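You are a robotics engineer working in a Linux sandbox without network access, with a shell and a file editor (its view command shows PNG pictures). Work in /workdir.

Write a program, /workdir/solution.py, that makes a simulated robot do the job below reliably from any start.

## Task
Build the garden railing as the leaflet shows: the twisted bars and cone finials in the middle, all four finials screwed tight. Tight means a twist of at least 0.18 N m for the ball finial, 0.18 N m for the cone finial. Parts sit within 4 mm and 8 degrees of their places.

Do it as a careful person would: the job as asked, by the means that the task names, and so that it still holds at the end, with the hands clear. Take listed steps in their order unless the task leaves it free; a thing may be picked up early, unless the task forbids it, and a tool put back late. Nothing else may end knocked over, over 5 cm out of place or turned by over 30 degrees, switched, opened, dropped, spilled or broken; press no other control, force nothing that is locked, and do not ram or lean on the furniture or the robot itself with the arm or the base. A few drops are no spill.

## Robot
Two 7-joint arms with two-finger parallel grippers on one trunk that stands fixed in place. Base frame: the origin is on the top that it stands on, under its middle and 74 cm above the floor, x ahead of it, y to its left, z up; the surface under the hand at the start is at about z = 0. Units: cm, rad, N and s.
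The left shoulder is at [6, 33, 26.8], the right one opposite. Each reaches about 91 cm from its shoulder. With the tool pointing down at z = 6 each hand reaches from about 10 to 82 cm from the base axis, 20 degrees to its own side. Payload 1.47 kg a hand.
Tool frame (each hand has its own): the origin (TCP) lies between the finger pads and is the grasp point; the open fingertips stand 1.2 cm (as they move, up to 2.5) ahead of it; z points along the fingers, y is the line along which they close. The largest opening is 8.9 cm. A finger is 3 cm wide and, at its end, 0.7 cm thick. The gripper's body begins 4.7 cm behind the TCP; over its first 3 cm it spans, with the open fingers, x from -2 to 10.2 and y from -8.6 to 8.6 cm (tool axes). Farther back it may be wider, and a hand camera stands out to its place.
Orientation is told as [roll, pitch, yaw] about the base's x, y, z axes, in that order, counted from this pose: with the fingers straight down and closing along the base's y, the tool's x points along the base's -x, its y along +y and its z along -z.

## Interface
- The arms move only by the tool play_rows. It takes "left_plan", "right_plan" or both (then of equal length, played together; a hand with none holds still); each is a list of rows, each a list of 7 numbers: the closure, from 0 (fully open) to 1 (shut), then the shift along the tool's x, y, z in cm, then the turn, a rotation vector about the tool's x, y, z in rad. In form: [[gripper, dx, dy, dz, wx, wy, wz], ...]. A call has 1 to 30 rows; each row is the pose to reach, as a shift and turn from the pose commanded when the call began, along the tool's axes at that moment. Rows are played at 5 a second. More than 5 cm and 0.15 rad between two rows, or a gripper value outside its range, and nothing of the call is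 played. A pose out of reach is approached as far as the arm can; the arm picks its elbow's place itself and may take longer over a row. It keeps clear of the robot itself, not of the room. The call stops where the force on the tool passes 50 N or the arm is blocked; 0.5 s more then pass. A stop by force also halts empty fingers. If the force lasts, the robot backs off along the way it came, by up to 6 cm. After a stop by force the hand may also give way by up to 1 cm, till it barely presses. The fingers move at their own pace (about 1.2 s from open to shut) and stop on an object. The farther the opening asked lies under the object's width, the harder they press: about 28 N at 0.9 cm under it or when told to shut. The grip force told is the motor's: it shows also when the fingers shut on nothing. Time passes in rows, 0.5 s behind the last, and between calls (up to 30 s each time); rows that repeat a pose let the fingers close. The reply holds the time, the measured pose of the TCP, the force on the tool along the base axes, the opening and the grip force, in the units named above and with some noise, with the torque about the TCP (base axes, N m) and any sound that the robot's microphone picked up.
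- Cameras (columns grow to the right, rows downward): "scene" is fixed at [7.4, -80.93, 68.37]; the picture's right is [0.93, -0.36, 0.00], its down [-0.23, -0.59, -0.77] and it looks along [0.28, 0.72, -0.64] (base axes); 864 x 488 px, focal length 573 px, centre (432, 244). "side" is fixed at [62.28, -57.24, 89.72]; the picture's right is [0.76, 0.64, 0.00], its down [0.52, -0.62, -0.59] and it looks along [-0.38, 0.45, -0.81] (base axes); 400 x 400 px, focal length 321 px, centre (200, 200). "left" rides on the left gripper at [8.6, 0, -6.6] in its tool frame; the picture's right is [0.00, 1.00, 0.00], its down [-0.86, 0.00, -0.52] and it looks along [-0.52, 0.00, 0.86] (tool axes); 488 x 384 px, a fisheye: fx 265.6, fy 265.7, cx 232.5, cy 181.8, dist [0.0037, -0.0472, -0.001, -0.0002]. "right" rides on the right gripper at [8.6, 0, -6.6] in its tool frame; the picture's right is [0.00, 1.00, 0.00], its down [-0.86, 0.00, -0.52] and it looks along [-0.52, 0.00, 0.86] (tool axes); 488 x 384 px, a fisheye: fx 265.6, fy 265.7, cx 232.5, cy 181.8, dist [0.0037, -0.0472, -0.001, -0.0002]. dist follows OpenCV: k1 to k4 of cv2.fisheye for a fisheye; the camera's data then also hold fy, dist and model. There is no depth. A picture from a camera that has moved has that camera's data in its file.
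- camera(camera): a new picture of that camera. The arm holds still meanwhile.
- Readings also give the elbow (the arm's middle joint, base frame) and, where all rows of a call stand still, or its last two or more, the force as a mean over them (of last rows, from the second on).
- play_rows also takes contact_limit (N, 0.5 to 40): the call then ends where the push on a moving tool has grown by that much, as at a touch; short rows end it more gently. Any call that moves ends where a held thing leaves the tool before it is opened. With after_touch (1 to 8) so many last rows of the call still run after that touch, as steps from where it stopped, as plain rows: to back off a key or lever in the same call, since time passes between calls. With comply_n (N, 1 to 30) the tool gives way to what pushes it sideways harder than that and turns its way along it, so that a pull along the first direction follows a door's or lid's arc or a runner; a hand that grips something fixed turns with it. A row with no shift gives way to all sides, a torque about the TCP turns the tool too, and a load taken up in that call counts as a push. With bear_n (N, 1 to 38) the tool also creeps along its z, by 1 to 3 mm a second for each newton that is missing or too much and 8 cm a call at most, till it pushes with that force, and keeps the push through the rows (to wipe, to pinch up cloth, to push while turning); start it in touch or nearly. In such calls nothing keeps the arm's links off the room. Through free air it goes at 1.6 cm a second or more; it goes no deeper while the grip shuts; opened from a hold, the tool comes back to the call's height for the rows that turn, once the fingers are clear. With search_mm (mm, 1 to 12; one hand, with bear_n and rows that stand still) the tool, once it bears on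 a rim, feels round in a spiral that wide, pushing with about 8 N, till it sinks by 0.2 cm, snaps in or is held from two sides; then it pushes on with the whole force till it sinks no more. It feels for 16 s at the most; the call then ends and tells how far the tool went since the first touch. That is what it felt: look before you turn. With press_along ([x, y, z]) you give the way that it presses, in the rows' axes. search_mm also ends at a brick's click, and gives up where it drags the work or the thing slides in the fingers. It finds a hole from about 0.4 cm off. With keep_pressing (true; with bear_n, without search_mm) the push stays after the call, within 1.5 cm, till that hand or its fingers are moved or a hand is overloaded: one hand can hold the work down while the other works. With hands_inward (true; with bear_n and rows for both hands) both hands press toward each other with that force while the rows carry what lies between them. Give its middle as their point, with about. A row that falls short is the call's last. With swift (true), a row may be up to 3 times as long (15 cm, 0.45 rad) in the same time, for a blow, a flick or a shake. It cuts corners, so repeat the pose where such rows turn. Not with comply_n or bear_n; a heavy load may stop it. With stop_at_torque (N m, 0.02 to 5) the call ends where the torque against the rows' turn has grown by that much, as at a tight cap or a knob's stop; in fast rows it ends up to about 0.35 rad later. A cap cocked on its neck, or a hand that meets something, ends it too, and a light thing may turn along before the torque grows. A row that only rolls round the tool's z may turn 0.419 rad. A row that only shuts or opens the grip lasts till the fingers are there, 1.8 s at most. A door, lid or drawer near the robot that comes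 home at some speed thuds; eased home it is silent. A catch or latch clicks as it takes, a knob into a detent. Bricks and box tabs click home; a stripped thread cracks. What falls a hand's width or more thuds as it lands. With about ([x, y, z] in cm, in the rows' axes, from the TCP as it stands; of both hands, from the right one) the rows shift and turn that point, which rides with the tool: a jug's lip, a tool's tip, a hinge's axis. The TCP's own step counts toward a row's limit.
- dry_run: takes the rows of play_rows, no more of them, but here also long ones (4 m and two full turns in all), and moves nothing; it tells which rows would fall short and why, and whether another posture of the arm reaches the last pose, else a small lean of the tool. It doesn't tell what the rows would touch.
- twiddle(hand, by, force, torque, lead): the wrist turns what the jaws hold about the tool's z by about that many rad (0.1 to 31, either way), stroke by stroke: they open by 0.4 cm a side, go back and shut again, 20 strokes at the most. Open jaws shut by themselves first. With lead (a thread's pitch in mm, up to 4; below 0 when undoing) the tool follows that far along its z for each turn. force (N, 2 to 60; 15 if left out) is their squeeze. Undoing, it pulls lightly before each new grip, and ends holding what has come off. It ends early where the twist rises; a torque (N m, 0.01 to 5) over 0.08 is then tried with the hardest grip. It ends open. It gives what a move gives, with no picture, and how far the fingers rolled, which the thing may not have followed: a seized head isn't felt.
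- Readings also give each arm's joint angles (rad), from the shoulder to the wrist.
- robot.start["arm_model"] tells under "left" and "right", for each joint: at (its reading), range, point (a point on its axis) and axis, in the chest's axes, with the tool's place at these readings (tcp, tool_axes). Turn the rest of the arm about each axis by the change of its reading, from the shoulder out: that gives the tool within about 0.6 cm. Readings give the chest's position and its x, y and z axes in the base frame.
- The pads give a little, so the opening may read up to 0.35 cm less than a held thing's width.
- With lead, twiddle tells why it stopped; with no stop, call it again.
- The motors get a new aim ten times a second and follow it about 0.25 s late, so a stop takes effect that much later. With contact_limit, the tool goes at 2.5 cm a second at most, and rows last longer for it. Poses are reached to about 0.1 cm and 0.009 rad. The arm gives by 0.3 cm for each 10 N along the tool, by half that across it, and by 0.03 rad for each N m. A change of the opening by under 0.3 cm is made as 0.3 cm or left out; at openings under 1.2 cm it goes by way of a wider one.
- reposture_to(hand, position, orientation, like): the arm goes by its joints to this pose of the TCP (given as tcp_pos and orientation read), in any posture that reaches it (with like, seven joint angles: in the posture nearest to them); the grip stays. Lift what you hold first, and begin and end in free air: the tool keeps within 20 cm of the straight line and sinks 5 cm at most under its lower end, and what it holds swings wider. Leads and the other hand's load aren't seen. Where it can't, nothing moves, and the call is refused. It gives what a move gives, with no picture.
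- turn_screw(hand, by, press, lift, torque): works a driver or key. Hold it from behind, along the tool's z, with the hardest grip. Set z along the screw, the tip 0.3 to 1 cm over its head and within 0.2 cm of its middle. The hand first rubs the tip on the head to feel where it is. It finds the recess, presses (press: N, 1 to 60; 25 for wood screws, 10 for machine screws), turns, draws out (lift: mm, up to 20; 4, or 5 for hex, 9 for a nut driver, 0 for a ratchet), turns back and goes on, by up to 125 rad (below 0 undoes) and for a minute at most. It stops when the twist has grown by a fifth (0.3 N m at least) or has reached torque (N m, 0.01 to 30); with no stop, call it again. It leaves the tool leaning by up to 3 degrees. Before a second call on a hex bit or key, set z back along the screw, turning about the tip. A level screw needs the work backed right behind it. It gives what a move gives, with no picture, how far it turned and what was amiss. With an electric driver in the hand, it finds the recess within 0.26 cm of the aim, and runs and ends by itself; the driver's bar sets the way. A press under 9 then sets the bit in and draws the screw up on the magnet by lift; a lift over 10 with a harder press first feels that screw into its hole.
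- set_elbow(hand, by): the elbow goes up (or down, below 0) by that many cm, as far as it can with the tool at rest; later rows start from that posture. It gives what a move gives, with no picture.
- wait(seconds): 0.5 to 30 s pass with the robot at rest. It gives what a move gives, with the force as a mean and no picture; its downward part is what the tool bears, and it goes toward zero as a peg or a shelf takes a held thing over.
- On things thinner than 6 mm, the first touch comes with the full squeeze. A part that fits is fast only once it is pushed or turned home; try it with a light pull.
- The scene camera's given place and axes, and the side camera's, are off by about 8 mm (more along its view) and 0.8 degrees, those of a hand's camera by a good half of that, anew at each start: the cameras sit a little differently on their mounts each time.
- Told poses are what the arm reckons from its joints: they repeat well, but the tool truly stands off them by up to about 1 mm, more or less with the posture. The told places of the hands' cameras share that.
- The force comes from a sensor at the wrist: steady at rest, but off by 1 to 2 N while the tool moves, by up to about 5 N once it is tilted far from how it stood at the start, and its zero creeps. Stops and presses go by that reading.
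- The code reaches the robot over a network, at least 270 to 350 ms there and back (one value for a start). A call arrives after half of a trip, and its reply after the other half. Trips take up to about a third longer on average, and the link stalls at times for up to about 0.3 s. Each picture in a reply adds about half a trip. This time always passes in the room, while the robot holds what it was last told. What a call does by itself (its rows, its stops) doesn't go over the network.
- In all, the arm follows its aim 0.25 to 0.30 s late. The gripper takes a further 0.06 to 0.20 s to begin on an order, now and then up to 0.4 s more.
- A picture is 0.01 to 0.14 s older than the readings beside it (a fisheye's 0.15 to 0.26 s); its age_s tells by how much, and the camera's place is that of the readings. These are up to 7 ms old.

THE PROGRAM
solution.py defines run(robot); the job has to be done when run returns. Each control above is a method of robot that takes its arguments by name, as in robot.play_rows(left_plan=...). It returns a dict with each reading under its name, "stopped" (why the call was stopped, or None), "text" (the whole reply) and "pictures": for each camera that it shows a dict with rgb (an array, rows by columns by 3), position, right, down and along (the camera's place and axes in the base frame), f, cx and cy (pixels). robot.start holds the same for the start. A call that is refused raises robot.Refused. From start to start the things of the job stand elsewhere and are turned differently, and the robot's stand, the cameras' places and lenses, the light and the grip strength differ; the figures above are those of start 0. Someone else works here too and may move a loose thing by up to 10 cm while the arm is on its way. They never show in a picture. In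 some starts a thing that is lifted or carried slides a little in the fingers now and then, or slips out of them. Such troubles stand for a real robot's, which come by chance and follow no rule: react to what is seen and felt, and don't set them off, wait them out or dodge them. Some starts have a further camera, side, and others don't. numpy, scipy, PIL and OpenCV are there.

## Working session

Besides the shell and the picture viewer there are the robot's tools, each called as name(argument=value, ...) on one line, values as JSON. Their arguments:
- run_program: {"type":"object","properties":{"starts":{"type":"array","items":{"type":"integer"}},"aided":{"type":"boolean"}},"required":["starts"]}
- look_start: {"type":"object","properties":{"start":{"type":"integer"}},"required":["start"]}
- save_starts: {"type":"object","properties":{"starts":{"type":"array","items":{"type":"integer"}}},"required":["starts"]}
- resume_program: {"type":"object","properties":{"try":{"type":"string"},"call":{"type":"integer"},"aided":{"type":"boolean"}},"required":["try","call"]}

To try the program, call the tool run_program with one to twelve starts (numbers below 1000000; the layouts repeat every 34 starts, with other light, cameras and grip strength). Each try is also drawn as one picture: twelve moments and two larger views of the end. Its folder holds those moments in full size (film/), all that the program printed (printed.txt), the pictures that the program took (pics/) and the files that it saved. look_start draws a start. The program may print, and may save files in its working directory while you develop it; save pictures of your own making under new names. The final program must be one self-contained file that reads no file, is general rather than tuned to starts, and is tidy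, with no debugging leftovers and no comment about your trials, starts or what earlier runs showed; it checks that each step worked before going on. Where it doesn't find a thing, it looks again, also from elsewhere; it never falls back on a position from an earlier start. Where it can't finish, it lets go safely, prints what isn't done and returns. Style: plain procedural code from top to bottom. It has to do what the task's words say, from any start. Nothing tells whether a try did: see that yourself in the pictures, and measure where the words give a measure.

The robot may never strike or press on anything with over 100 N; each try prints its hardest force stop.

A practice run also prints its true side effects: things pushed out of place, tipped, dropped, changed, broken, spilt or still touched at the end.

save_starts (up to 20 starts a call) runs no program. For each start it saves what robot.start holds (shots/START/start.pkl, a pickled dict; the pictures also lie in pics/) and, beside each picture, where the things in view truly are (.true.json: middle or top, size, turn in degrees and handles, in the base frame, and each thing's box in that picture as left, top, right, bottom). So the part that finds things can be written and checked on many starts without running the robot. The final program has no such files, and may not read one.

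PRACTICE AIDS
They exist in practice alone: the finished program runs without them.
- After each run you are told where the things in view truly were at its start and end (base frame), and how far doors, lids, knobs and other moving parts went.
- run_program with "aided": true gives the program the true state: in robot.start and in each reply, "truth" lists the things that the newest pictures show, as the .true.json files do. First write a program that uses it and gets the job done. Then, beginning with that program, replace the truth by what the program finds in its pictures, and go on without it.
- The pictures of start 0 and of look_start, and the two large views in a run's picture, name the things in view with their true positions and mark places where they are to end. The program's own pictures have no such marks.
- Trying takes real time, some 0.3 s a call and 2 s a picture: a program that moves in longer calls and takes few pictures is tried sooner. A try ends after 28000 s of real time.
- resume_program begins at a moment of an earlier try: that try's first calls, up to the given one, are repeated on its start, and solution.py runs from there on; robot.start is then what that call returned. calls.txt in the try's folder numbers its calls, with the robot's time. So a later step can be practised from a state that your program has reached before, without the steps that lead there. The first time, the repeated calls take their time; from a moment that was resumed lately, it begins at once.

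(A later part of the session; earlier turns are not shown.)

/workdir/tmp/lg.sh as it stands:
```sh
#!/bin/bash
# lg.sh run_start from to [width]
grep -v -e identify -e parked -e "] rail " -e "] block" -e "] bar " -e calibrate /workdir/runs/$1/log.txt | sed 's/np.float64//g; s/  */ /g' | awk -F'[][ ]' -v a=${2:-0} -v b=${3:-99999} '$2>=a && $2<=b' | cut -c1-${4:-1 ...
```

```bash
cd /workdir; cat dev/p3_vision.py
```

```text
# ---------------------------------------------------------------- pictures and outline fits

def make_view(picture, hand=None):
    left, _, right = np.linalg.svd(np.array([picture["right"], picture["down"], picture["along"]], float).T)
    view = {key: picture[key] for key in ("f", "fy", "cx", "cy", "dist", "rgb") if key in picture}
    view.update(hand=hand, told=pose(picture["position"], left @ right))
    view["eye"] = view["told"]
    view["image"] = cv2.GaussianBlur(np.float32(picture["rgb"]), (0, 0), 0.6)
    view["free"] = np.ones(view["image"].shape[:2], np.uint8)
    if hand:
        view.update(tool=tool_now(hand), gap=gap_now(hand), joints={each: joints_now(each) for each in HANDS})
        remount(view)
    return view


def remount(view):
    """Applies the hand's camera correction and masks the gripper and the dark corners of the lens."""
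    view["eye"] = nudged(view["told"], S["mount"][view["hand"]])
    rows, columns = np.indices(view["free"].shape)
    lit = np.hypot(columns - view["cx"], rows - view["cy"]) < 0.96 * view["f"]
    gripper = [(shape([*finger_solids(view["gap"]), PALM]), view["tool"])]
    view["free"] = np.uint8(lit & ~covered(view, gripper, 5 if S["mount"][view["hand"]].any() else 31))


def look(hand):
    return make_view(S["robot"].camera(camera=hand)["pictures"][hand], hand)


def project(view, points):
    local = (points - view["eye"][:3, 3]) @ view["eye"][:3, :3]
    if "dist" in view:
        radius = np.maximum(np.hypot(local[..., 0], local[..., 1]), 1e-9)
        angle = np.arctan2(radius, local[..., 2])
        square, k = np.minimum(angle, 1.2) ** 2, view["dist"]
        scale = angle * (1 + square * (k[0] + square * (k[1] + square * (k[2] + square * k[3])))) / radius
    else:
        scale = 1 / np.maximum(local[..., 2], 1e-3)
    return np.stack([view["f"] * local[..., 0] * scale + view["cx"],
                     view.get("fy", view["f"]) * local[..., 1] * scale + view["cy"]], -1)


def rays(view, pixels):
    plane = (np.asarray(pixels, float) - (view["cx"], view["cy"])) / (view["f"], view.get("fy", view["f"]))
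    radius = np.maximum(np.linalg.norm(plane, axis=-1), 1e-9)
    angle = np.arctan(radius)
    if "dist" in view:
        k = view["dist"]
        for _ in range(8):
            square = np.minimum(angle, 1.2) ** 2
            angle = radius / (1 + square * (k[0] + square * (k[1] + square * (k[2] + square * k[3]))))
    local = np.concatenate([plane * (np.sin(angle) / radius)[..., None], np.cos(angle)[..., None]], -1)
    return local @ view["eye"][:3, :3].T


def at_height(view, pixels, height):
    direction, eye = rays(view, pixels), view["eye"][:3, 3]
    return eye + direction * ((height - eye[2]) / np.minimum(direction[..., 2], -1e-3))[..., None]


def sample(image, pixels):
    pixels = np.float32(np.clip(pixels, -1e4, 1e4))
    return cv2.remap(image, pixels[..., 0], pixels[..., 1], cv2.INTER_LINEAR, borderMode=cv2.BORDER_CONSTANT)


def hull(view, points, index):
    """The corners of a convex solid that make its outline, in order."""
    out = points[index] - view["eye"][:3, 3]
    ahead = out.mean(0) / norm(out.mean(0))
    if (out @ ahead).min() < 0.2 or ahead @ view["eye"][:3, 2] < 0.05:
        return None
    right = np.cross(view["eye"][:3, 1], ahead)
    flat = np.stack([out @ right, out @ np.cross(ahead, right)], 1) / (out @ ahead)[:, None]
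    return index[cv2.convexHull(np.float32(flat * 1000), returnPoints=False).ravel()]


def silhouette(view, points, model, zoom=1, hulls=None):
    mask = np.zeros(np.array(view["free"].shape) * zoom, np.uint8)
    shares = np.linspace(0, 1, 7)[None, :-1, None]
    for corners in hulls or [hull(view, points, index) for index in model["solids"]]:
        if corners is not None:
            line = points[corners][:, None] * (1 - shares) + points[np.roll(corners, -1)][:, None] * shares
            polygon = np.clip((project(view, line.reshape(-1, 3)) + 0.5) * zoom - 0.5, -1e4, 1e4)
            cv2.fillPoly(mask, [np.int32(np.round(polygon * 16))], 1, cv2.LINE_8, 4)
    return mask


def covered(view, parts, margin=5):
    """The picture's pixels on or next to the given (shape, pose) pairs."""
    mask = np.zeros_like(view["free"])
    for model, frame in parts:
        mask |= silhouette(view, apply(frame, model["points"]), model)
    return cv2.dilate(mask, np.ones((margin, margin), np.uint8)) > 0


def without(view, parts):
    return dict(view, free=np.uint8((view["free"] > 0) & ~covered(view, parts)))


def stations(view, points, loop, step):
    """Evenly spaced places round a loop of corners: (corner, next corner, share, pixel, outward normal)."""
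    after = np.roll(loop, -1)
    lengths = np.clip(np.linalg.norm(project(view, points[loop]) - project(view, points[after]), axis=1), 1e-6, 600)
    ends = np.r_[0, np.cumsum(lengths)]
    marks = np.arange(step / 2, ends[-1], step)
    k = np.searchsorted(ends, marks) - 1
    first, second, share = loop[k], after[k], ((marks - ends[k]) / lengths[k])[:, None]
    places = points[first] + (points[second] - points[first]) * share
    pixels = project(view, places)
    tangent = project(view, places + (points[second] - points[first]) * 1e-3) - pixels
    return first, second, share, pixels, tangent[:, ::-1] * (1, -1) / np.maximum(np.hypot(*tangent.T), 1e-12)[:, None]


def within(polygon, pixels, margin):
    return np.array([cv2.pointPolygonTest(polygon, tuple(map(float, pixel)), True) > margin for pixel in pixels], bool)


def outline(view, points, model, step=2.5):
    """Stations on the visible outline and hole rims, each with the colour that rises outward across its edge."""
    hulls = [hull(view, points, index) for index in model["solids"]]
    pieces = [stations(view, points, corners, step) for corners in hulls if corners is not None]
    if not sum(len(piece[0]) for piece in pieces):
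        return None
    marks = [np.concatenate(column) for column in zip(*pieces)]
    outside = marks[3][:, None] + marks[4][:, None] * np.array([[1.2], [3.0]])
    seen = sample(silhouette(view, points, model, 2, hulls), outside * 2 + 0.5).max(1) == 0
    pieces = [(*marks, model["colours"][marks[0]] * seen[:, None])]
    for rim, lower in model["holes"]:
        mouth = np.float32(project(view, points[rim]))
        if cv2.contourArea(mouth, True) > -8:
            continue
        marks, sign = stations(view, points, rim[::-1], step * 0.6), 1
        if lower is not None:
            sign = np.where(within(np.float32(project(view, points[lower])), marks[3], 0), -1, 1)[:, None]
            below = stations(view, points, lower[::-1], step * 0.6)
            pieces.append((*below, -model["colours"][below[0]] * within(mouth, below[3], 1)[:, None]))
        pieces.append((*marks, model["colours"][marks[0]] * sign))
    marks = [np.concatenate(column) for column in zip(*pieces)]
    seen = marks[5].any(1) & (sample(view["free"], marks[3][:, None] + marks[4][:, None] * np.array([[-2.0], [3.0]])).min(1) > 0)
    return [column[seen] for column in marks] if seen.any() else None


def edge_offsets(view, pixels, normal, colours, reach):
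    """How far along each normal the picture's edge lies, and how clear it is (0 to 1)."""
    offsets = np.arange(-reach - 1, reach + 1.01, 0.5)
    profile = sample(view["image"], pixels[:, None] + normal[:, None] * offsets[:, None])
    rise, offsets = profile[:, 2:] - profile[:, :-2], offsets[1:-1]
    slope = np.einsum("nkc,nc->nk", rise, colours[:, :3]) + np.linalg.norm(rise, axis=2) * colours[:, 3:]
    peaks = (slope[:, 1:-1] >= slope[:, 2:]) & (slope[:, 1:-1] >= slope[:, :-2])
    score = slope[:, 1:-1] * np.exp(-0.5 * (offsets[1:-1] / reach) ** 2) * peaks
    k, rows = score.argmax(1) + 1, np.arange(len(score))
    before, peak, after = slope[rows, k - 1], slope[rows, k], slope[rows, k + 1]
    fine = np.clip(0.5 * (before - after) / np.minimum(before - 2 * peak + after, -1e-6), -1, 1)
    return offsets[k] + 0.5 * fine, np.clip(peak / 10, 0, 1) * (score.max(1) > 2.5)


def fit(arrange, model, spread, reaches=(8, 5, 3, 2, 2)):
    """Finds the numbers x for which arrange(x), a list of (view, pose of the model), matches the pictures' edges.

    spread says how far each number may be from zero. Returns x and the share of the outline that lies on edges.
    """
    spread = np.array(spread, float)
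    x, quality = np.zeros(len(spread)), 0.0
    for reach in reaches:
        found = []
        for k, (view, frame) in enumerate(arrange(x)):
            marks = outline(view, apply(frame, model["points"]), model)
            if marks:
                first, second, share, pixels, normal, colours = marks
                offset, weight = edge_offsets(view, pixels, normal, colours, reach)
                own = model["points"][first] * (1 - share) + model["points"][second] * share
                found.append((k, own, normal, (pixels * normal).sum(1) + offset, weight))
        if sum(len(entry[1]) for entry in found) < 8:
            return x, 0.0

        def misses(numbers):
            scene = arrange(numbers)
            return np.concatenate([(project(scene[k][0], apply(scene[k][1], own)) * normal).sum(1) - edge
                                   for k, own, normal, edge, _ in found])

        clear, miss = np.concatenate([entry[4] for entry in found]), misses(x)
        jacobian = np.stack([(misses(x + unit * 1e-4) - miss) / 1e-4 for unit in np.eye(len(x))], 1)
        step = np.zeros(len(x))
        for width in (reach, reach / 2, reach / 3, reach / 4, reach / 4):
            weight = clear / (1 + ((miss + jacobian @ step) / width) ** 2) ** 2
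            step = -np.linalg.solve(jacobian.T @ (jacobian * weight[:, None]) + np.diag(spread ** -2),
                                    jacobian.T @ (weight * miss) + x / spread ** 2)
        x += step
        quality = float(np.mean((abs(miss + jacobian @ step) < 0.9) & (clear > 0)))
    return x, quality


def fit_pose(views, model, guess, spread, reaches=(8, 5, 3, 2, 2), about=None):
    """Fits a thing that stands still; spread is along and round the axes of the pose about (its own, if left out)."""
    about = guess if about is None else about
    own = inverse(about) @ guess
    x, quality = fit(lambda x: [(view, nudged(about, x) @ own) for view in views], model, np.maximum(spread, 1e-5), reaches)
    return nudged(about, x) @ own, quality


def facing(point, distance, yaw, pitch=0.0, roll=0.0, right=0.0, down=-0.1):
    """The tool pose from which the camera sees the point at this distance and at this place in its picture."""
    tool = tool_pose((0, 0, 0), yaw, pitch, roll)
    eye = tool @ LENS
    direction = eye[:3, :3] @ (np.tan(right), np.tan(down), 1)
    return shifted(tool, point - direction / norm(direction) * distance - eye[:3, 3])
```

```bash
cd /workdir; cat dev/p4_find.py
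```

```text
# ---------------------------------------------------------------- the things on the table

def foot():
    return S["foot"]["pose"]


def of_kind(*kinds):
    return [thing for thing in S["things"] if thing["kind"] in kinds]


def built():
    return [thing for thing in S["things"] if "seat" in thing]


def loose(*kinds):
    return [thing for thing in of_kind(*kinds) if "seat" not in thing]


def besides(*things):
    return [thing for thing in S["things"] if not any(thing is left_out for left_out in things)]


def missing(kind):
    return COUNTS[kind] - len(of_kind(kind))


def lying(frame):
    return lean(frame) > 0.9


def middle_of(kind, frame):
    return apply(frame, (0, 0, MIDDLES[kind]))


def drawn(things):
    return [(SHAPES[thing["kind"]], thing["pose"]) for thing in things if thing["kind"] != "block" and thing["pose"] is not None]


def railing_shape():
    return joined([(SHAPES["foot"], np.eye(4))] + [(SHAPES[thing["kind"]], thing["seat"]) for thing in built()])


def move_foot(frame):
    S["foot"]["pose"] = frame
    for thing in built():
        thing["pose"] = frame @ thing["seat"]


# ---------------------------------------------------------------- finding things in the pictures

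CELL, CORNER = 0.5, np.array([-15.0, -90.0])
CELLS = CORNER + CELL * np.stack(np.indices((230, 330)), -1)
TINTS = ("iron", "copper", "brass", "wood", "paper", "light")
TINT_OF = {"knuckle": "copper", "ball": "brass", "cone": "brass", "twisted": "iron", "plain": "iron"}
TEMPLATES = {  # (tint, height, patch, weight) in the thing's own frame
    "foot": [("iron", 2.6, rectangle(15.5, 1.2), 0.5),
             *[("iron", 1.3, rectangle(1.1, 1.4, x, y), 0.125) for x in (-14, 14) for y in (-3.9, 3.9)],
             *[("iron", 1.3, rectangle(10.5, 0.7, 0, y), -0.4) for y in (-4, 4)],
             *[("iron", 1.3, rectangle(0.6, 4, x), -0.1) for x in (-17.8, 17.8)]],
    **{kind: [("iron", 1.3, rectangle(12, 0.8), 0.6), *[("iron", 1.3, rectangle(0.8, 0.8, x), 0.2) for x in (1.1 - end, end - 1.1)],
              *[("iron", 1.3, rectangle(13, 0.4, 0, y), -0.4) for y in (-2.7, 2.7)],
              *[("iron", 1.3, rectangle(0.7, 0.8, x), -0.2) for x in (-end - 1.3, end + 1.3)]]
       for kind, end in (("straight", 13.8), ("scrolled", 15.6))},
    "block": [*[("light", 4, rectangle(10, 0.7, 0, y), 0.7) for y in (-2.7, 2.7)],
              *[("light", 4, rectangle(0.5, 3.2, x), 0.3) for x in (-9.6, 9.6)],
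              *[("light", 4, rectangle(10, 0.5, 0, y), -0.7) for y in (-4.7, 4.7)],
              *[("light", 4, rectangle(0.5, 3.2, x), -0.3) for x in (-11.5, 11.5)],
              ("wood", 4, rectangle(12, 5), 0.5), *[("iron", 9, rectangle(0.5, 0.5, x), 0.15) for x in BLOCK_X]],
    "leaflet": [("paper", 1.3, rectangle(20, 0.4, 0, -8.1), 0.4), ("wood", 0, rectangle(20, 0.6, 0, -10.9), 0.3),
                *[("paper", z, rectangle(0.5, 1.2, x, 0.7 * z - 9.5), 0.1) for z in (4, 9, 20) for x in (-20.2, 20.2)],
                *[("paper", z, rectangle(0.5, 1.2, x, 0.7 * z - 9.5), -0.1) for z in (4, 9, 20) for x in (-22.2, 22.2)]],
}
POSTURES = {  # how a round part can rest: (lean, height of its foot, height of its middle on the part)
    "knuckle": [(0, 0, 1.5), (np.pi / 2, 1.35, 1.5)], "ball": [(0, 0, 2.0), (1.52, 1.2, 2.0)], "cone": [(0, 0, 2.1), (1.76, 1.7, 2.1)]}


def bar_template(height):
    return [("iron", height, rectangle(6.5, 0.4), 1), *[("iron", height, rectangle(6.5, 0.4, 0, y), -0.5) for y in (-1.9, 1.9)]]


def tints(view):
    """How much (0 to 255) each pixel looks like each material, judged against the wood of the table."""
    if "tints" not in view:
        logs = np.log(view["image"] + 6)
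        tone = np.stack([logs[..., 1], logs[..., 0] - logs[..., 1], logs[..., 1] - logs[..., 2]], -1)
        seen = tone[::4, ::4][view["free"][::4, ::4] > 0]
        warmth = seen[:, 1] / 2 + seen[:, 2]
        wood = np.percentile(warmth, 80)
        for _ in range(3):
            near = abs(warmth - wood) < 0.12
            wood = np.median(warmth[near])
        light, red, yellow = np.moveaxis(tone - np.median(seen[near], 0), -1, 0)
        grey, dark = np.clip(-(red / 2 + yellow + 0.08) / 0.17, 0, 1), np.clip(-(light + 0.45) / 0.4, 0, 1)
        copper, brass = np.clip((red - yellow / 4 - 0.07) / 0.12, 0, 1), np.clip((yellow - 1.3 * red - 0.12) / 0.15, 0, 1)
        paper, coloured = grey * np.clip((light + 0.15) / 0.3, 0, 1), np.maximum(copper, brass)
        iron = np.maximum(grey * np.clip((0.35 - light) / 0.3, 0, 1), dark) * (1 - coloured)
        shares = (iron, copper, brass, (1 - grey) * (1 - coloured), paper, np.clip(light / 1.2 + 0.5, 0, 1))
        view["tints"] = {tint: np.uint8(255 * share) for tint, share in zip(TINTS, shares)}
    return view["tints"]


def unblocked(view):
    """The view without the robot's own body and, once it is known, the leaflet."""
    balls = [(0, 0, 4, 5), (-3, 0, 10, 6), *[(-6, 0, z, 5) for z in range(16, 70, 7)]]
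    for hand in HANDS:
        points, axes, tools = chain(hand, view["joints"][hand][None])
        centres, radii = link_spheres(points, axes)
        balls += [(*shoulder(hand)[:2], z, 5.8) for z in range(3, 34, 4)] + list(np.column_stack([centres[0], radii]))
        if hand != view["hand"]:
            balls += [(*apply(tools[0], (2, 0, z)), 8.5) for z in (-2, -10, -20)]
    balls = np.array(balls)
    out = balls[:, :3] - view["eye"][:3, 3]
    limits = np.sqrt(np.maximum((out ** 2).sum(1) - balls[:, 3] ** 2, 0))
    sight = rays(view, np.stack(np.indices(view["free"].shape)[::-1], -1)[2::4, 2::4])
    hidden = cv2.resize(np.uint8((sight @ out.T > limits).any(-1)), view["free"].shape[::-1], interpolation=cv2.INTER_NEAREST)
    tints(view)
    return without(dict(view, free=view["free"] & (1 - hidden)), drawn(of_kind("leaflet")))


def charter(views):
    """Returns chart(tint, height): the tint on a level plane, as the mean of the views, in cells."""
    charts = {}

    def chart(tint, height):
        if height not in charts:
            points = np.dstack([CELLS, np.full(CELLS.shape[:2], height)])
            seen, totals = 0, np.zeros((len(TINTS), *CELLS.shape[:2]), np.float32)
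            for view in views:
                pixels = project(view, points)
                weight = np.float32(sample(view["free"], pixels) * 1600.0 / ((points - view["eye"][:3, 3]) ** 2).sum(2))
                seen, totals = seen + weight, totals + [weight * sample(view["tints"][each], pixels) for each in TINTS]
            charts[height] = dict(zip(TINTS, totals / 255 / (seen + 0.1)), seen=seen)
            charts[height]["light"] = 1.2 * (charts[height]["light"] - 0.5 * seen / (seen + 0.1))
        return charts[height][tint]

    return chart


def patch_mask(polygon, frame, size, corner):
    corners = (apply(frame, level(polygon, 0))[:, 1::-1] - corner[::-1]) / CELL
    fine = cv2.fillPoly(np.zeros(np.array(size) * 3, np.float32), [np.int32(np.round((corners * 3 + 1) * 16))], 1, cv2.LINE_8, 4)
    return cv2.resize(fine, size[::-1], interpolation=cv2.INTER_AREA)


def match(chart, template, allowed, turns=np.pi, count=60):
    """The level pose, among the allowed cells, at which a template fits the charts best, and its score."""
    reach = int(max(np.hypot(*np.array(patch).T).max() for _, _, patch, _ in template) / CELL) + 2
    best = (None, -np.inf)
    for yaw in np.arange(count) * turns / count:
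        kernels = {}
        for tint, height, patch, weight in template:
            mask = patch_mask(patch, flat_pose(0, 0, 0, yaw), (2 * reach + 1,) * 2, np.full(2, -reach * CELL))
            kernels[tint, height] = kernels.get((tint, height), 0) + mask * weight / mask.sum()
        score = sum(cv2.filter2D(chart(*key), -1, kernel, borderType=cv2.BORDER_CONSTANT) for key, kernel in kernels.items())
        cell = np.unravel_index(np.argmax(np.where(allowed, score, -9)), score.shape)
        if score[cell] > best[1]:
            best = (flat_pose(*CELLS[cell], 0, yaw), float(score[cell]))
    return best


def outside(things, half_y=2.2):
    """The cells of the table that are off the middle lines of these long things."""
    far, right, left = S["edges"]
    allowed = (CELLS[..., 0] > -10) & (CELLS[..., 0] < far) & (CELLS[..., 1] > right) & (CELLS[..., 1] < left)
    for thing in things:
        allowed &= patch_mask(rectangle(19, half_y), thing["pose"], allowed.shape, CORNER) < 0.5
    return allowed


def table_edges(chart):
    """Where the table ends ahead of the robot, to its right and to its left."""
    seen = np.minimum(chart("seen", 0), 0.3)
    wood, edges = chart("wood", 0) * seen, []
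    for axis, band, start, step in ((0, slice(90, 270), 120, 1), (1, slice(40, 160), 110, -1), (1, slice(40, 160), 250, 1)):
        share = np.moveaxis(wood, axis, 0)[:, band].sum(1) / (np.moveaxis(seen, axis, 0)[:, band].sum(1) + 1e-6)
        bare = np.flatnonzero(share[start::step] < 0.4)
        edges.append(CORNER[axis] + CELL * (start + step * (bare[0] if len(bare) else len(share[start::step]))))
    return edges


def nearest_views(views, point, count):
    """The views that show the point best."""
    def badness(view):
        around = point + np.array([(0, 0, 0), (2, 0, 0), (-2, 0, 0), (0, 2, 0), (0, -2, 0)])
        hidden = 1 - sample(view["free"], project(view, around)[None]).mean()
        return norm(view["eye"][:3, 3] - point) * (1 + 4 * hidden)
    return sorted(views, key=badness)[:count]


def overlap(views, kind, frame):
    """How well a part's silhouettes agree with the pixels of its colour there (intersection over union)."""
    both = either = 1e-6
    for view in views:
        mask = silhouette(view, apply(frame, SHAPES[kind]["points"]), SHAPES[kind])
        x, y, width, height = cv2.boundingRect(mask)
        rim = int(0.8 * view["f"] / norm(view["eye"][:3, 3] - middle_of(kind, frame))) + 1
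        window = np.s_[max(y - rim, 0):y + height + rim, max(x - rim, 0):x + width + rim]
        mask, tint = mask[window], tints(view)[TINT_OF[kind]][window] / 255
        free = view["free"][window] * cv2.dilate(mask, np.ones((2 * rim + 1,) * 2, np.uint8))
        both, either = both + (np.minimum(mask, tint) * free).sum(), either + (np.maximum(mask, tint) * free).sum()
    return both / either


def refit(kind, frame, views, reaches=(8, 5, 3, 2, 2)):
    """Fits a resting thing anew. Returns its pose and the quality."""
    model, about = SHAPES[kind], flat_pose(*middle_of(kind, frame), heading(frame[:3, 0]))
    if kind in RAILS:
        spread = (0.7, 0.7, 0.3, 0.1, 0.02, 0.1)
    elif kind in BARS and lean(frame) < 0.3:
        spread, about = (0.7, 0.7, 0, 0.03, 0.03, 0.01), pose(apply(frame, (0, 0, 2)))
        model = dict(model, points=np.maximum(model["points"], (-1, -1, BLOCK_TOP - BLOCK_FLOOR)))
    elif kind in BARS:
        spread, about = (0.7, 0.7, 0.7, 0, 0.1, 0.1), flat_pose(*middle_of(kind, frame), heading(frame[:3, 2]))
    else:
        spread = (0.7, 0.7, 0, 0, 0, 0.2 * (kind not in PROFILES or lean(frame) > 0.3))
    return fit_pose(views, model, frame, spread, reaches, about)


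def identify(kinds, spot, views):
    """Which of the round parts lies or stands at the spot, and how. Returns (score, kind, pose)."""
    found = []
    for kind in kinds:
        for tilt, rise, middle in POSTURES[kind]:
            frames = [flat_pose(*spot[:2], rise, yaw) @ pose((-middle * np.sin(tilt), 0, 0), turn((0, tilt, 0)))
                      for yaw in np.arange(12 if tilt else 1) * np.pi / 6]
            frames.sort(key=lambda frame: -overlap(views, kind, frame))
            for frame in frames[:1] + [frame for frame in frames if frame[:3, 2] @ frames[0][:3, 2] < -0.4][:1]:
                frame, quality = refit(kind, frame, views, (5, 3, 2, 2))
                found.append((0.7 * overlap(views, kind, frame) + 0.3 * quality, kind, frame))
    debug("identify", [(kind[0] + "ls"[lean(frame) < .3], round(float(score), 2)) for score, kind, frame in found])
    return max(found, key=lambda entry: entry[0])


def peaks(values, allowed, count, least):
    """The middles of the strongest blobs of a chart."""
    values, found = cv2.GaussianBlur(values, (0, 0), 1.2) * allowed, []
    while len(found) < count and values.max() > least:
        spot = CELLS[np.unravel_index(values.argmax(), values.shape)]
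        for _ in range(3):
            weight = np.maximum(values - 0.4 * values.max(), 0) * (np.linalg.norm(CELLS - spot, axis=2) < 2.6)
            spot = (CELLS * weight[..., None]).sum((0, 1)) / weight.sum()
        found.append(np.r_[spot, 1.3])
        values[np.linalg.norm(CELLS - spot, axis=2) < 3.0] = 0
    return found


def find_round_parts(chart, views):
    for tint, kinds in (("copper", ["knuckle"]), ("brass", FINIALS)):
        for spot in peaks(chart(tint, 1.3), outside([]), sum(map(missing, kinds)) + 2, 0.2):
            if any(map(missing, kinds)):
                score, kind, frame = identify(kinds, spot, nearest_views(views, spot, 4))
                if score > 0.5 and missing(kind):
                    S["things"].append({"kind": kind, "pose": frame})


def find_rails(chart, views):
    while any(map(missing, RAILS)):
        allowed = outside([S["foot"], *loose(*RAILS)])
        frame, score, kind = max([(*match(chart, TEMPLATES[kind], allowed), kind) for kind in RAILS if missing(kind)],
                                 key=lambda entry: entry[1])
        near = nearest_views(views, frame[:3, 3], 5)
        guesses = [frame @ pose((0, 0, z), turn((roll, 0, 0))) for z, roll in ((0, 0), (1.2, 0), (0.8, 0.6), (0.8, -0.6))]
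        fits = [refit(kind, guess, near, (4, 3, 2, 2)) for guess in guesses]
        frame, quality = max(fits, key=lambda entry: entry[1])
        debug("rail", kind, round(score, 2), [round(q, 2) for _, q in fits], frame[:3, 3], round(lean(frame), 2))
        if score < 0.35 or quality < 0.4:
            return
        S["things"].append({"kind": kind, "pose": frame})


def find_block(chart, views):
    frame, score = match(chart, TEMPLATES["block"], outside([S["foot"]], 4))
    frame, quality = refit("block", facing_as(frame, S["block"]["pose"]), nearest_views(views, frame[:3, 3], 5))
    debug("block", round(score, 2), round(quality, 2))
    if score > 0.6:
        S["block"]["pose"] = frame
        S["things"].append(S["block"])


def facing_as(frame, before):
    """The pose of a long thing whose ends are alike, with its x pointing the way it did before."""
    return frame @ flat_pose(0, 0, 0, np.pi * (frame[:3, 0] @ before[:3, 0] < 0))


def fit_in_block(kind, x, views):
    near = nearest_views(views, S["block"]["pose"][:3, 3], 4)
    return refit(kind, S["block"]["pose"] @ pose((x, 0, BLOCK_FLOOR)), near, (8, 6, 4, 3, 2, 2))


def find_standing_bars(views):
    for x, kind in zip(BLOCK_X, S["block"]["bars"]):
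        frame, quality = fit_in_block(kind, x, views)
        debug("bar", kind, x, round(quality, 2))
        if quality > 0.45 and missing(kind) and all(apart(frame, bar["pose"])[0] > 2 for bar in loose(*BARS)):
            S["things"].append({"kind": kind, "pose": frame})


def find_lying_bars(views):
    """Finds bars that have fallen, and lie on the table or on something."""
    tried = []
    while any(map(missing, BARS)) and len(tried) < 5:
        clear = [without(view, drawn(S["things"])) for view in views]
        chart = charter(clear)
        spot, _, height = max([(*match(chart, bar_template(height), outside(tried, 1.2)), height) for height in (0.9, 2.0, 3.3, 4.8)],
                              key=lambda entry: entry[1])
        tried.append({"pose": spot})
        near = nearest_views(clear, spot[:3, 3], 5)
        guesses = [spot @ flat_pose(0, 0, height - 0.3, yaw) @ pose(axes=turn((0, np.pi / 2 + slope, 0))) @ pose((0, 0, -7))
                   for yaw in (0, np.pi) for slope in (0, 0.2, -0.2)]
        frame, _ = max([refit("plain", guess, near) for guess in guesses], key=lambda entry: entry[1])
        frame, quality, kind = max([(*refit(kind, frame, near), kind) for kind in BARS if missing(kind)], key=lambda entry: entry[1])
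        debug("lying bar", spot[:2, 3], height, kind, round(quality, 2), round(overlap(near, kind, frame), 2))
        if quality > 0.62 and overlap(near, kind, frame) > 0.4:
            S["things"].append({"kind": kind, "pose": frame})


def calibrate(views):
    """Fits the foot, how differently the two arms reckon its place, and the mounts of both hand cameras to the views."""
    clear, start = [without(view, drawn(besides(S["foot"]))) for view in views], foot()

    def arrange(x):
        changes = dict(zip(HANDS, x[6:].reshape(2, 6)))
        frames = {hand: shifted(nudged(start, (x[0], x[1], 0, 0, 0, x[2])), side * x[3:6]) for hand, side in zip(HANDS, (1, -1))}
        return [(dict(view, eye=nudged(view["told"], S["mount"][view["hand"]] + changes[view["hand"]])), frames[view["hand"]])
                for view in clear]

    x, quality = fit(arrange, SHAPES["foot"], [1, 1, 0.1] + [0.02] * 3 + ([0.4] * 3 + [0.01] * 3) * 2, (10, 7, 5, 3, 2, 2))
    debug("calibrate", len(views), x, round(quality, 2))
    if quality < 0.6:
        raise Astray("the foot rail is not in the same place in all pictures")
    move_foot(nudged(start, (x[0], x[1], 0, 0, 0, x[2])))
    for hand, change in zip(HANDS, x[6:].reshape(2, 6)):
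        S["mount"][hand] = S["mount"][hand] + change
    for view in views:
        remount(view)


def fit_railing(views, start, reaches=(8, 5, 3, 2, 2)):
    """Fits the foot with all that is built on it, and keeps the result if it is good. Returns whether it is."""
    views = [without(view, drawn(besides(S["foot"], *built()))) for view in views]
    frame, quality = fit_pose(views, railing_shape(), start, (0.5, 0.5, 0, 0, 0, 0.03), reaches)
    debug("railing", (inverse(foot()) @ frame)[:2, 3], round(quality, 2))
    if quality > 0.4:
        move_foot(frame)
    return quality > 0.4


def find_railing(views):
    """Finds the railing near its last place, or else anywhere in the views. Returns whether it is found."""
    if not fit_railing(views, foot()):
        frame, _ = match(charter([unblocked(view) for view in views]), TEMPLATES["foot"], outside([]))
        return fit_railing(views, facing_as(frame, foot()))
    return True


# ---------------------------------------------------------------- looking round

OVERVIEW = [(26, 6, 0.0), (50, 18, 0.6), (34, 22, 1.57), (46, 10, 3.14)]  # x, y and yaw of the left hand
UNSEEN = (pose((70, 0, 0)), (49, 200, 27), 0)  # where things may stand as long as none is known


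def fence(far, right, left):
    """Walls ahead of the robot and at its sides."""
    return [(pose((far + 50, 0, 50)), (50, 300, 100), 0), (pose((0, max(left, 47) + 50, 50)), (300, 50, 100), 0),
            (pose((0, min(right, -47) - 50, 50)), (300, 50, 100), 0)]


def view_from(hand, tools):
    """A list with the picture from the best of these (tool pose, cost) pairs, or an empty one."""
    employ(hand)
    ranked = choose(hand, [{"path": [tool], "cost": cost} for tool, cost in tools], gap_now(hand), stances=STANCES[:3])
    return [look(hand)] if go(ranked, least=0.8, tries=4) else []


def view_of(point, distances, yaws, pitches):
    """A list with one picture of the point, by either hand; earlier distances, yaws and pitches are preferred."""
    tools = [(facing(point, distance, yaw, pitch), 0.5 * (a + c) + 0.25 * b)
             for a, distance in enumerate(distances) for b, yaw in enumerate(yaws) for c, pitch in enumerate(pitches)]
    for hand in (S["busy"], other(S["busy"])):
        ranked = choose(hand, [{"path": [tool], "cost": cost} for tool, cost in tools], OPEN, alone=True, stances=STANCES[:1])
        views = any(option["room"] > 1 for option in ranked) and view_from(hand, tools)
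        if views:
            return views
    return []


def overview():
    """Pictures of the whole table, taken from above all that may stand on it."""
    views, room = [], S["room"]
    S["room"] = [UNSEEN, *room]
    label("over")
    for hand in (S["busy"], other(S["busy"])):
        side = 1 if hand == "left" else -1
        for x, y, yaw in OVERVIEW:
            views += view_from(hand, [(tool_pose((x, side * y, 42), side * (yaw + more), 0.1), abs(more)) for more in (0, 0.3, -0.3)])
    S["room"] = room
    if len(views) < 3:
        raise Stuck("the hands cannot get to where the table is seen")
    return views


def foot_views():
    """Close pictures of the foot from many sides, by both hands."""
    views, middle = [], foot()[:3, 3] + 2 * UP
    label("cal")
    for hand in (S["busy"], other(S["busy"])):
        side, bearing = (1 if hand == "left" else -1), heading(middle - shoulder(hand))
        for yaw, pitch, roll, right in ((0.9, 0.5, 0, 0.35), (0.9, -0.1, 0, -0.3), (2.3, 0.3, 0.35, 0), (3.7, 0.55, 0, -0.3),
                                        (3.7, 0, 0, 0.3), (5.2, 0.3, -0.35, 0)):
            views += view_from(hand, [(facing(middle, distance, bearing + side * (yaw + more), pitch, roll, right), abs(more) + distance / 10)
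                                      for more in (0, 0.3, -0.3) for distance in (26, 30, 35, 41)])
    return views


def find_missing(views):
    views = [without(unblocked(view), drawn(built())) for view in views]
    chart = charter(views)
    if not of_kind("block"):
        find_block(chart, views)
    if of_kind("block"):
        find_standing_bars(views)
    find_rails(chart, views)
    find_round_parts(chart, views)
    find_lying_bars(views)


def take_stock(views):
    """Finds all loose things anew."""
    S["things"] = [*of_kind("foot", "leaflet"), *built()]
    find_missing(views)


def tell_bars_apart(views):
    """Looks at the block from both sides to learn which two of its holes hold the twisted bars."""
    label("block")
    frame = S["block"]["pose"]
    for side in (1, -1):
        yaws = heading(side * frame[:3, 1]) + np.array([0, 0.4, -0.4, 0.8, -0.8])
        views = views + view_of(frame[:3, 3] + 9 * UP, (27, 32, 38), yaws, (-0.2, 0.1))
    twist = [fit_in_block("twisted", x, views)[1] - fit_in_block("plain", x, views)[1] for x in BLOCK_X]
    debug("twist", np.array(twist))
    S["block"]["bars"] = ["twisted" if amount >= sorted(twist)[2] else "plain" for amount in twist]
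    return views


def complete_stock(views, needed):
    """Takes stock; as long as a needed kind is short, looks more closely at one part of the table after another."""
    take_stock(views)
    far, right, left = S["edges"]
    spots = [np.array([x, y, 0]) for x in np.arange(6, far, 22) for y in np.linspace(right + 10, left - 10, 5)]
    while spots and any(map(missing, needed)):
        seen = charter([unblocked(view) for view in views])("seen", 1.3)
        spots.sort(key=lambda spot: np.median(seen[np.linalg.norm(CELLS - spot[:2], axis=2) < 12]))
        label("more")
        debug("short of", [kind for kind in COUNTS if missing(kind)])
        for spot in spots[:5]:
            views = views + view_of(spot, (38, 46, 54), np.arange(8) * np.pi / 4, (0.3, -0.1))
        del spots[:5]
        find_missing(views)
    debug("stock", " ".join(f"{thing['kind'][:3]}{thing['pose'][:3, 3].round(1)}{'L' * lying(thing['pose'])}" for thing in besides(*built())))


def first_survey():
    """Finds the room, the foot and the loose things, and how the hand cameras sit on their mounts."""
    links = np.vstack([link_spheres(*chain(hand, joints_now(hand)[None])[:2])[0][0] for hand in HANDS])
    S.update(things=[], edges=(100, -90, 75), block={"kind": "block", "pose": np.eye(4), "bars": BARS * 2})
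    S["room"] = [UNSEEN, *fence(max(68, links[:, 0].max() + 16), links[:, 1].min() - 14, links[:, 1].max() + 14)]
    for hand in ("right", "left", "right"):
        park(hand)
    S["room"] = fence(68, 0, 0)
    views = overview()
    clear = [unblocked(view) for view in views]
    frame, score = match(charter(clear), TEMPLATES["leaflet"], outside([]), 2 * np.pi, 120)
    if score > 0.6:
        S["things"].append({"kind": "leaflet", "pose": frame})
    chart = charter([unblocked(view) for view in views])
    S["edges"] = table_edges(chart)
    S["foot"] = {"kind": "foot", "pose": match(chart, TEMPLATES["foot"], outside([]))[0]}
    S["things"].append(S["foot"])
    calibrate(views)
    for leaflet in of_kind("leaflet"):
        leaflet["pose"] = refit("leaflet", leaflet["pose"], views)[0]
    take_stock(views)
    S["room"] = fence(*S["edges"])
    views += foot_views()
    calibrate(views)
    complete_stock(views, COUNTS)
    if not of_kind("block"):
        raise Astray("the bars are not found")
    take_stock(tell_bars_apart(views))


def survey(kind):
    """Looks the table over again after something has moved."""
    views = overview()
    if not find_railing(views):
        raise Astray("the railing is not found")
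    complete_stock(views, [kind])
```

```bash
cd /workdir; tmp/lg.sh 014_start136 0 99999 190 | grep -v -e " held " -e " refit " -e " pin " -e " check " | tail -130
```

```text
[1070 p106] MOVE [28.19, 1.26, 21.38] [0.002, 0.028, 0.073] F [-0.6, -1.1, -2.9] gap 2.39
[1070 p106] down 0.27 [28.19, 1.26, 21.38] [0.002, 0.028, 0.073] F [-0.6, -1.1, -2.9] gap 2.39
[1076 p107] railing [-0.008 -0. ] 0.88
[1076 p107] TRUE scrolled rail [28.1, 1.3, 20.1] [18.5, 21.7] -176.0 0
[1076 p107] PLAN cone -4.0 left 4.2 0.0 True [13.97 23.547 1.7 ]
[1092 p109] TRUE cone finial [16.7, 23.8, 1.2] [-0.6, 2.9] 96.0 101
[1097 p109] grip [16.34, 23.86, 3.05] [-0.002, -0.559, -3.025] F [1.0, -0.3, 0.4] gap 2.67
[1101 p109] refused it found no way there; nothing moved
[1101 p109] option failed [23.628 17.5 6.555] 0.7934125956185873
[1101 p109] refused it found no way there; nothing moved
[1101 p109] option failed [22.814 18.91 6.555] 0.7934125881979335
[1115 p109] landed -0.16 [39.61, 57.51, 2.4] [-0.002, 1.123, -0.005] F [0.2, -0.4, 0.7] gap 2.67
[1120 p109] PLAN cone -4.0 left 6.9 0 False [38. 57.5 0. ]
[1136 p111] TRUE cone finial [38.1, 57.4, 2.8] [0.0, 5.5] -91.0 0
[1142 p111] grip [37.83, 57.37, 3.48] [-0.003, 0.0, -2.618] F [0.8, -0.9, 0.5] gap 2.65
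[1154 p113] railing [0.021 0.196] 0.78
[1159 p113] over [-0.007 -0.023]
[1162 p113] MOVE [23.61, 0.83, 23.72] [-0.002, -0.001, 1.646] F [0.3, 0.1, 0.3] gap 2.65
[1162 p113] gauge 0.04 [0.3 0.1 0.3]
[1169 p115] railing [-0.018 -0.022] 0.8
[1174 p115] over [-0.01 -0.019]
[1174 p115] TRUE cone finial [24.2, 0.6, 23.3] [20.6, 26.1] 154.0 0
[1177 p115] MOVE [24.17, 0.76, 23.71] [-0.011, -0.003, 1.653] F [0.1, 0.3, 0.8] gap 2.65
[1177 p115] in -0.01 [24.17, 0.76, 23.71] [-0.011, -0.003, 1.653] F [0.1, 0.3, 0.8] gap 2.65
[1194 p115] press 19.97 [24.2, 0.95, 23.49] [-0.007, -0.003, 1.644] F [1.3, 0.1, 3.0] gap 2.65 the left tool went since the first touch: [0.02, 0.21, -0.21]
[1246 p115] twiddle [24.18, 0.89, 23.22] [-0.016, -0.014, 1.695] F [0.2, -0.1, 0.1] gap 3.92 fingers rolled: 12.497 strokes: 6
[1246 p116] TRUE cone finial [24.2, 0.9, 22.5] [19.8, 25.3] 158.0 0
[1299 p116] twiddle [24.26, 0.99, 23.17] [0.005, -0.009, 1.717] F [0.3, -0.2, 0.3] gap 3.88 fingers rolled: 12.497 strokes: 6
[1299 p117] TRUE cone finial [24.2, 0.9, 22.3] [19.5, 25.1] 163.0 0
[1353 p117] twiddle [24.17, 0.98, 23.27] [0.002, -0.005, 1.71] F [0.4, 0.3, 0.2] gap 3.88 fingers rolled: 12.497 strokes: 6
[1353 p118] TRUE cone finial [24.2, 0.9, 22.1] [19.3, 24.8] 167.0 0
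[1368 p118] twiddle [24.22, 1.0, 23.51] [-0.005, 0.0, 1.161] F [0.3, 0.2, -0.3] gap 3.88 fingers rolled: 0.175 strokes: 2 stopped: the twist at the wrist rose to the torque asked for
[1368 p119] TRUE cone finial [24.2, 0.9, 22.0] [19.3, 24.8] 137.0 0
[1374 p120] railing [ 0.076 -0.036] 0.77
[1374 p120] TRUE cone finial [24.2, 0.9, 22.0] [19.3, 24.8] 137.0 0
[1374 p120] PLAN cone 4.0 left 4.4 0.0 True [33.532 40.551 1.7 ]
[1386 p122] TRUE cone finial [32.8, 38.0, 1.2] [-0.6, 2.9] -18.0 101
[1392 p122] grip [32.83, 38.39, 3.03] [0.003, -0.56, 1.255] F [0.8, -0.2, 0.7] gap 2.67
[1411 p122] landed -0.16 [39.59, 57.53, 2.4] [0.003, 1.119, 0.002] F [0.3, -0.3, 0.5] gap 2.67
[1415 p122] PLAN cone 4.0 left 6.9 0 False [38. 57.5 0. ]
[1432 p124] TRUE cone finial [38.0, 57.5, 2.8] [0.0, 5.5] -90.0 0
[1437 p124] grip [37.77, 57.44, 3.48] [0.002, 0.0, -2.622] F [0.5, -0.5, 0.1] gap 2.65
[1451 p126] railing [-0.063 0.009] 0.61
[1457 p126] over [-0.073 0.015]
[1460 p126] MOVE [31.5, 1.37, 23.7] [0.0, 0.0, 1.656] F [0.2, -0.5, 0.3] gap 2.65
[1460 p126] gauge 0.02 [ 0.2 -0.5 0.3]
[1467 p128] railing [-0.06 -0.065] 0.53
[1472 p128] over [ 0.015 -0.087]
[1472 p128] TRUE cone finial [31.8, 1.5, 23.3] [20.5, 26.0] 157.0 0
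[1475 p128] MOVE [31.77, 1.69, 23.71] [-0.003, -0.007, 1.674] F [0.4, 0.0, 0.5] gap 2.65
[1475 p128] in 0.01 [31.77, 1.69, 23.71] [-0.003, -0.007, 1.674] F [0.4, 0.0, 0.5] gap 2.65
[1485 p128] MOVE [32.25, 1.77, 23.5] [0.005, 0.0, 1.679] F [-0.6, -0.3, 0.3] gap 2.65 the left tool went since the first touch: [0.49, 0.13, -0.18] stopped in row 3 (left hand): it sank and 
[1485 p128] press 20.00 [32.25, 1.77, 23.5] [0.005, 0.0, 1.679] F [-0.6, -0.3, 0.3] gap 2.65 the left tool went since the first touch: [0.49, 0.13, -0.18] stopped in row 3 (left hand): it sa
[1537 p128] twiddle [32.24, 1.72, 23.42] [-0.002, -0.003, 1.754] F [0.2, 0.1, 0.0] gap 3.92 fingers rolled: 12.497 strokes: 6
[1537 p129] TRUE cone finial [32.2, 1.5, 22.5] [19.8, 25.3] 162.0 0
[1590 p129] twiddle [32.2, 1.6, 23.2] [0.003, -0.002, 1.737] F [0.2, -0.2, 0.0] gap 3.88 fingers rolled: 12.497 strokes: 6
[1590 p130] TRUE cone finial [32.2, 1.5, 22.3] [19.5, 25.1] 166.0 0
[1646 p130] twiddle [32.16, 1.6, 23.35] [-0.002, 0.002, 1.747] F [0.4, -0.5, 0.1] gap 3.84 fingers rolled: 12.497 strokes: 6
[1646 p131] TRUE cone finial [32.2, 1.5, 22.1] [19.3, 24.8] 170.0 0
[1661 p131] twiddle [32.24, 1.69, 23.46] [0.0, -0.002, 1.1] F [0.2, 0.1, -0.2] gap 3.84 fingers rolled: 0.349 strokes: 2 stopped: the twist at the wrist rose to the torque asked for
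[1661 p132] TRUE cone finial [32.2, 1.5, 22.0] [19.3, 24.8] 135.0 0
[1666 p133] railing [-0.422 -0.078] 0.27
[1666 p133] TRUE cone finial [32.2, 1.5, 22.0] [19.3, 24.8] 135.0 0
[1666 p133] PLAN ball -12.0 left 5.1 0.0 True [39.339 15.142 1.2 ]
[1682 p135] TRUE ball finial [41.1, 14.2, 1.2] [-0.1, 2.6] 62.0 87
[1688 p135] grip [41.73, 13.89, 2.96] [0.002, -0.401, 2.642] F [0.1, 0.0, 0.6] gap 2.67
[1704 p135] MOVE [40.43, -18.54, 3.53] [0.006, 1.121, -3.137] F [1.1, -0.5, 0.4] gap 2.67
[1704 p135] landed 0.58 [40.43, -18.54, 3.53] [0.006, 1.121, -3.137] F [1.1, -0.5, 0.4] gap 2.67
[1708 p135] PLAN ball -12.0 left 5.0 0 False [ 42. -18.5 0. ]
[1723 p137] TRUE ball finial [42.1, -18.5, 2.0] [0.0, 3.9] 90.0 0
[1729 p137] grip [41.97, -18.32, 4.29] [0.0, -0.002, 3.14] F [-0.4, 0.5, 1.1] gap 2.67
[1743 p139] railing [-0.291 -0.136] 0.27
[1743 p139] railing [0.143 0.084] 0.86
[1752 p139] MOVE [15.63, 0.11, 25.87] [-0.002, 0.002, 1.649] F [0.7, 0.2, 0.3] gap 2.67
[1752 p139] gauge 1.38 [0.7 0.2 0.3]
[1759 p141] railing [-0.005 0.002] 0.89
[1765 p141] over [-0.025 -0.049]
[1765 p141] TRUE ball finial [16.3, 0.1, 23.8] [21.8, 25.8] 5.0 1
[1769 p141] in -0.72 [16.33, 0.27, 25.15] [0.004, -0.002, 1.649] F [1.8, 0.1, -0.4] gap 2.67
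[1792 p141] twiddle [16.37, 0.09, 24.79] [0.007, 0.004, 1.302] F [0.4, 0.2, 0.3] gap 0.0 heard: thud fingers rolled: 3.491 strokes: 2 stopped: the grip shut on nothing
[1792 p142] TRUE ball finial [24.3, -4.5, 1.2] [-0.5, 3.0] -4.0 87
[1797 p143] railing [ 0.041 -0.047] 0.94
[1797 p143] TRUE ball finial [24.3, -4.5, 1.2] [-0.5, 3.0] -4.0 87
[1801 p144] railing [-0.015 -0.025] 0.95
[1801 p144] TRUE ball finial [24.3, -4.5, 1.2] [-0.5, 3.0] -4.0 87
[1830 p152] railing [-0.114 -0.08 ] 0.88
[1830 p152] stock lea[65.8 2.6 0. ] foo[28.1 1.2 0. ] blo[41.6 33.8 0. ] bal[27.9 45.2 1.2]L bal[24.4 -6.6 1.2]L
[1830 p152] PLAN ball -12.0 right 4.7 2.0 True [24.414 -6.557 1.2 ]
[1858 p154] TRUE ball finial [24.3, -4.5, 1.2] [-0.5, 3.0] -4.0 87
[1864 p154] grip [24.79, -4.37, 3.55] [0.431, -0.372, 1.529] F [-1.2, 0.0, 1.8] gap 2.56
[1880 p154] landed 0.12 [34.06, -14.94, 3.72] [-0.002, -0.4, -2.507] F [-0.2, 0.4, 0.5] gap 2.56
[1884 p154] PLAN ball -12.0 left 6.0 0.0 True [ 35.604 -13.31 1.219]
[1899 p156] TRUE ball finial [34.2, -14.9, 1.2] [-0.5, 3.0] -43.0 87
[1905 p156] grip [33.35, -15.48, 3.03] [0.0, -0.396, 0.656] F [0.4, 0.3, -0.2] gap 2.67
[1922 p156] MOVE [40.41, -18.52, 3.51] [0.009, 1.122, -3.135] F [0.8, 0.0, 0.4] gap 2.67
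[1922 p156] landed 0.55 [40.41, -18.52, 3.51] [0.009, 1.122, -3.135] F [0.8, 0.0, 0.4] gap 2.67
[1927 p156] PLAN ball -12.0 left 4.9 0 False [ 42. -18.5 0. ]
[1943 p158] TRUE ball finial [42.2, -18.3, 2.0] [0.0, 3.9] 162.0 0
[1948 p158] grip [42.05, -18.22, 4.32] [0.0, 0.0, 3.14] F [0.3, -0.2, 0.3] gap 2.67
[1963 p160] railing [0.106 0.12 ] 0.87
[1970 p160] MOVE [15.59, 0.21, 25.91] [-0.003, -0.002, 1.649] F [0.6, 0.1, 0.2] gap 2.67
[1970 p160] gauge 1.39 [0.6 0.1 0.2]
[1977 p162] railing [-0.007 0.034] 0.88
[1983 p162] over [0.037 0.003]
[1983 p162] TRUE ball finial [16.2, 0.2, 23.8] [21.8, 25.8] 77.0 0
[1988 p162] in -0.66 [16.26, 0.37, 25.25] [-0.009, 0.002, 1.649] F [1.4, -0.1, -1.4] gap 2.67
[2010 p162] twiddle [16.24, 0.15, 25.02] [-0.003, -0.003, 1.299] F [0.3, 0.1, -0.3] gap 0.0 heard: thud fingers rolled: 3.491 strokes: 2 stopped: the grip shut on nothing
[2010 p163] TRUE ball finial [17.6, -5.8, 1.2] [-0.5, 3.0] -170.0 87
[2015 p164] railing [ 0.022 -0.035] 0.93
[2015 p164] TRUE ball finial [17.6, -5.8, 1.2] [-0.5, 3.0] -170.0 87
[2020 p165] railing [-0.017 -0.055] 0.93
[2020 p165] TRUE ball finial [17.6, -5.8, 1.2] [-0.5, 3.0] -170.0 87
[2048 p173] railing [-0.108 -0.073] 0.89
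[2048 p173] stock lea[65.8 2.6 0. ] foo[28.1 1.2 0. ] blo[41.6 33.8 0. ] bal[27.9 45.2 1.2]L bal[17.3 -3.9 1.2]L
[2048 p173] PLAN ball -12.0 right 3.8 2.0 True [17.299 -3.883 1.2 ]
[2064 p175] TRUE ball finial [17.6, -5.8, 1.2] [-0.5, 3.0] -170.0 87
[2070 p175] grip [18.16, -6.92, 3.57] [0.428, -0.361, 1.4] F [-0.4, -0.1, 0.7] gap 2.65
[2074 p175] refused it found no way there; nothing moved
[2074 p175] option failed [ 36.139 -15.29 7.01 ] 1.247836601606632
[2074 p175] refused it found no way there; nothing moved
[2074 p175] option failed [ 35.458 -16.253 7.01 ] 1.2478366015479176
[2074 p175] refused it found no way there; nothing moved
[2074 p175] option failed [ 43.458 -24.253 7.01 ] 1.2478366015903615
[2074 p175] refused it found no way there; nothing moved
[2074 p175] option failed [ 42.386 -24.747 7.01 ] 1.2478366015081859
[2074 p175] option failed [ 35.753 -13.042 7.01 ] 1.2188275337219245
[2074 p175] refused it found no way there; nothing moved
[2074 p175] option failed [ 44.139 -23.29 7.01 ] 1.2478366025749863
[2074 p175] ASTRAY there is no way for the ball finial
[2089 p175] landed -0.06 [18.16, -6.86, 3.51] [0.427, -0.361, 1.4] F [0.1, -0.6, 0.9] gap 2.65
```

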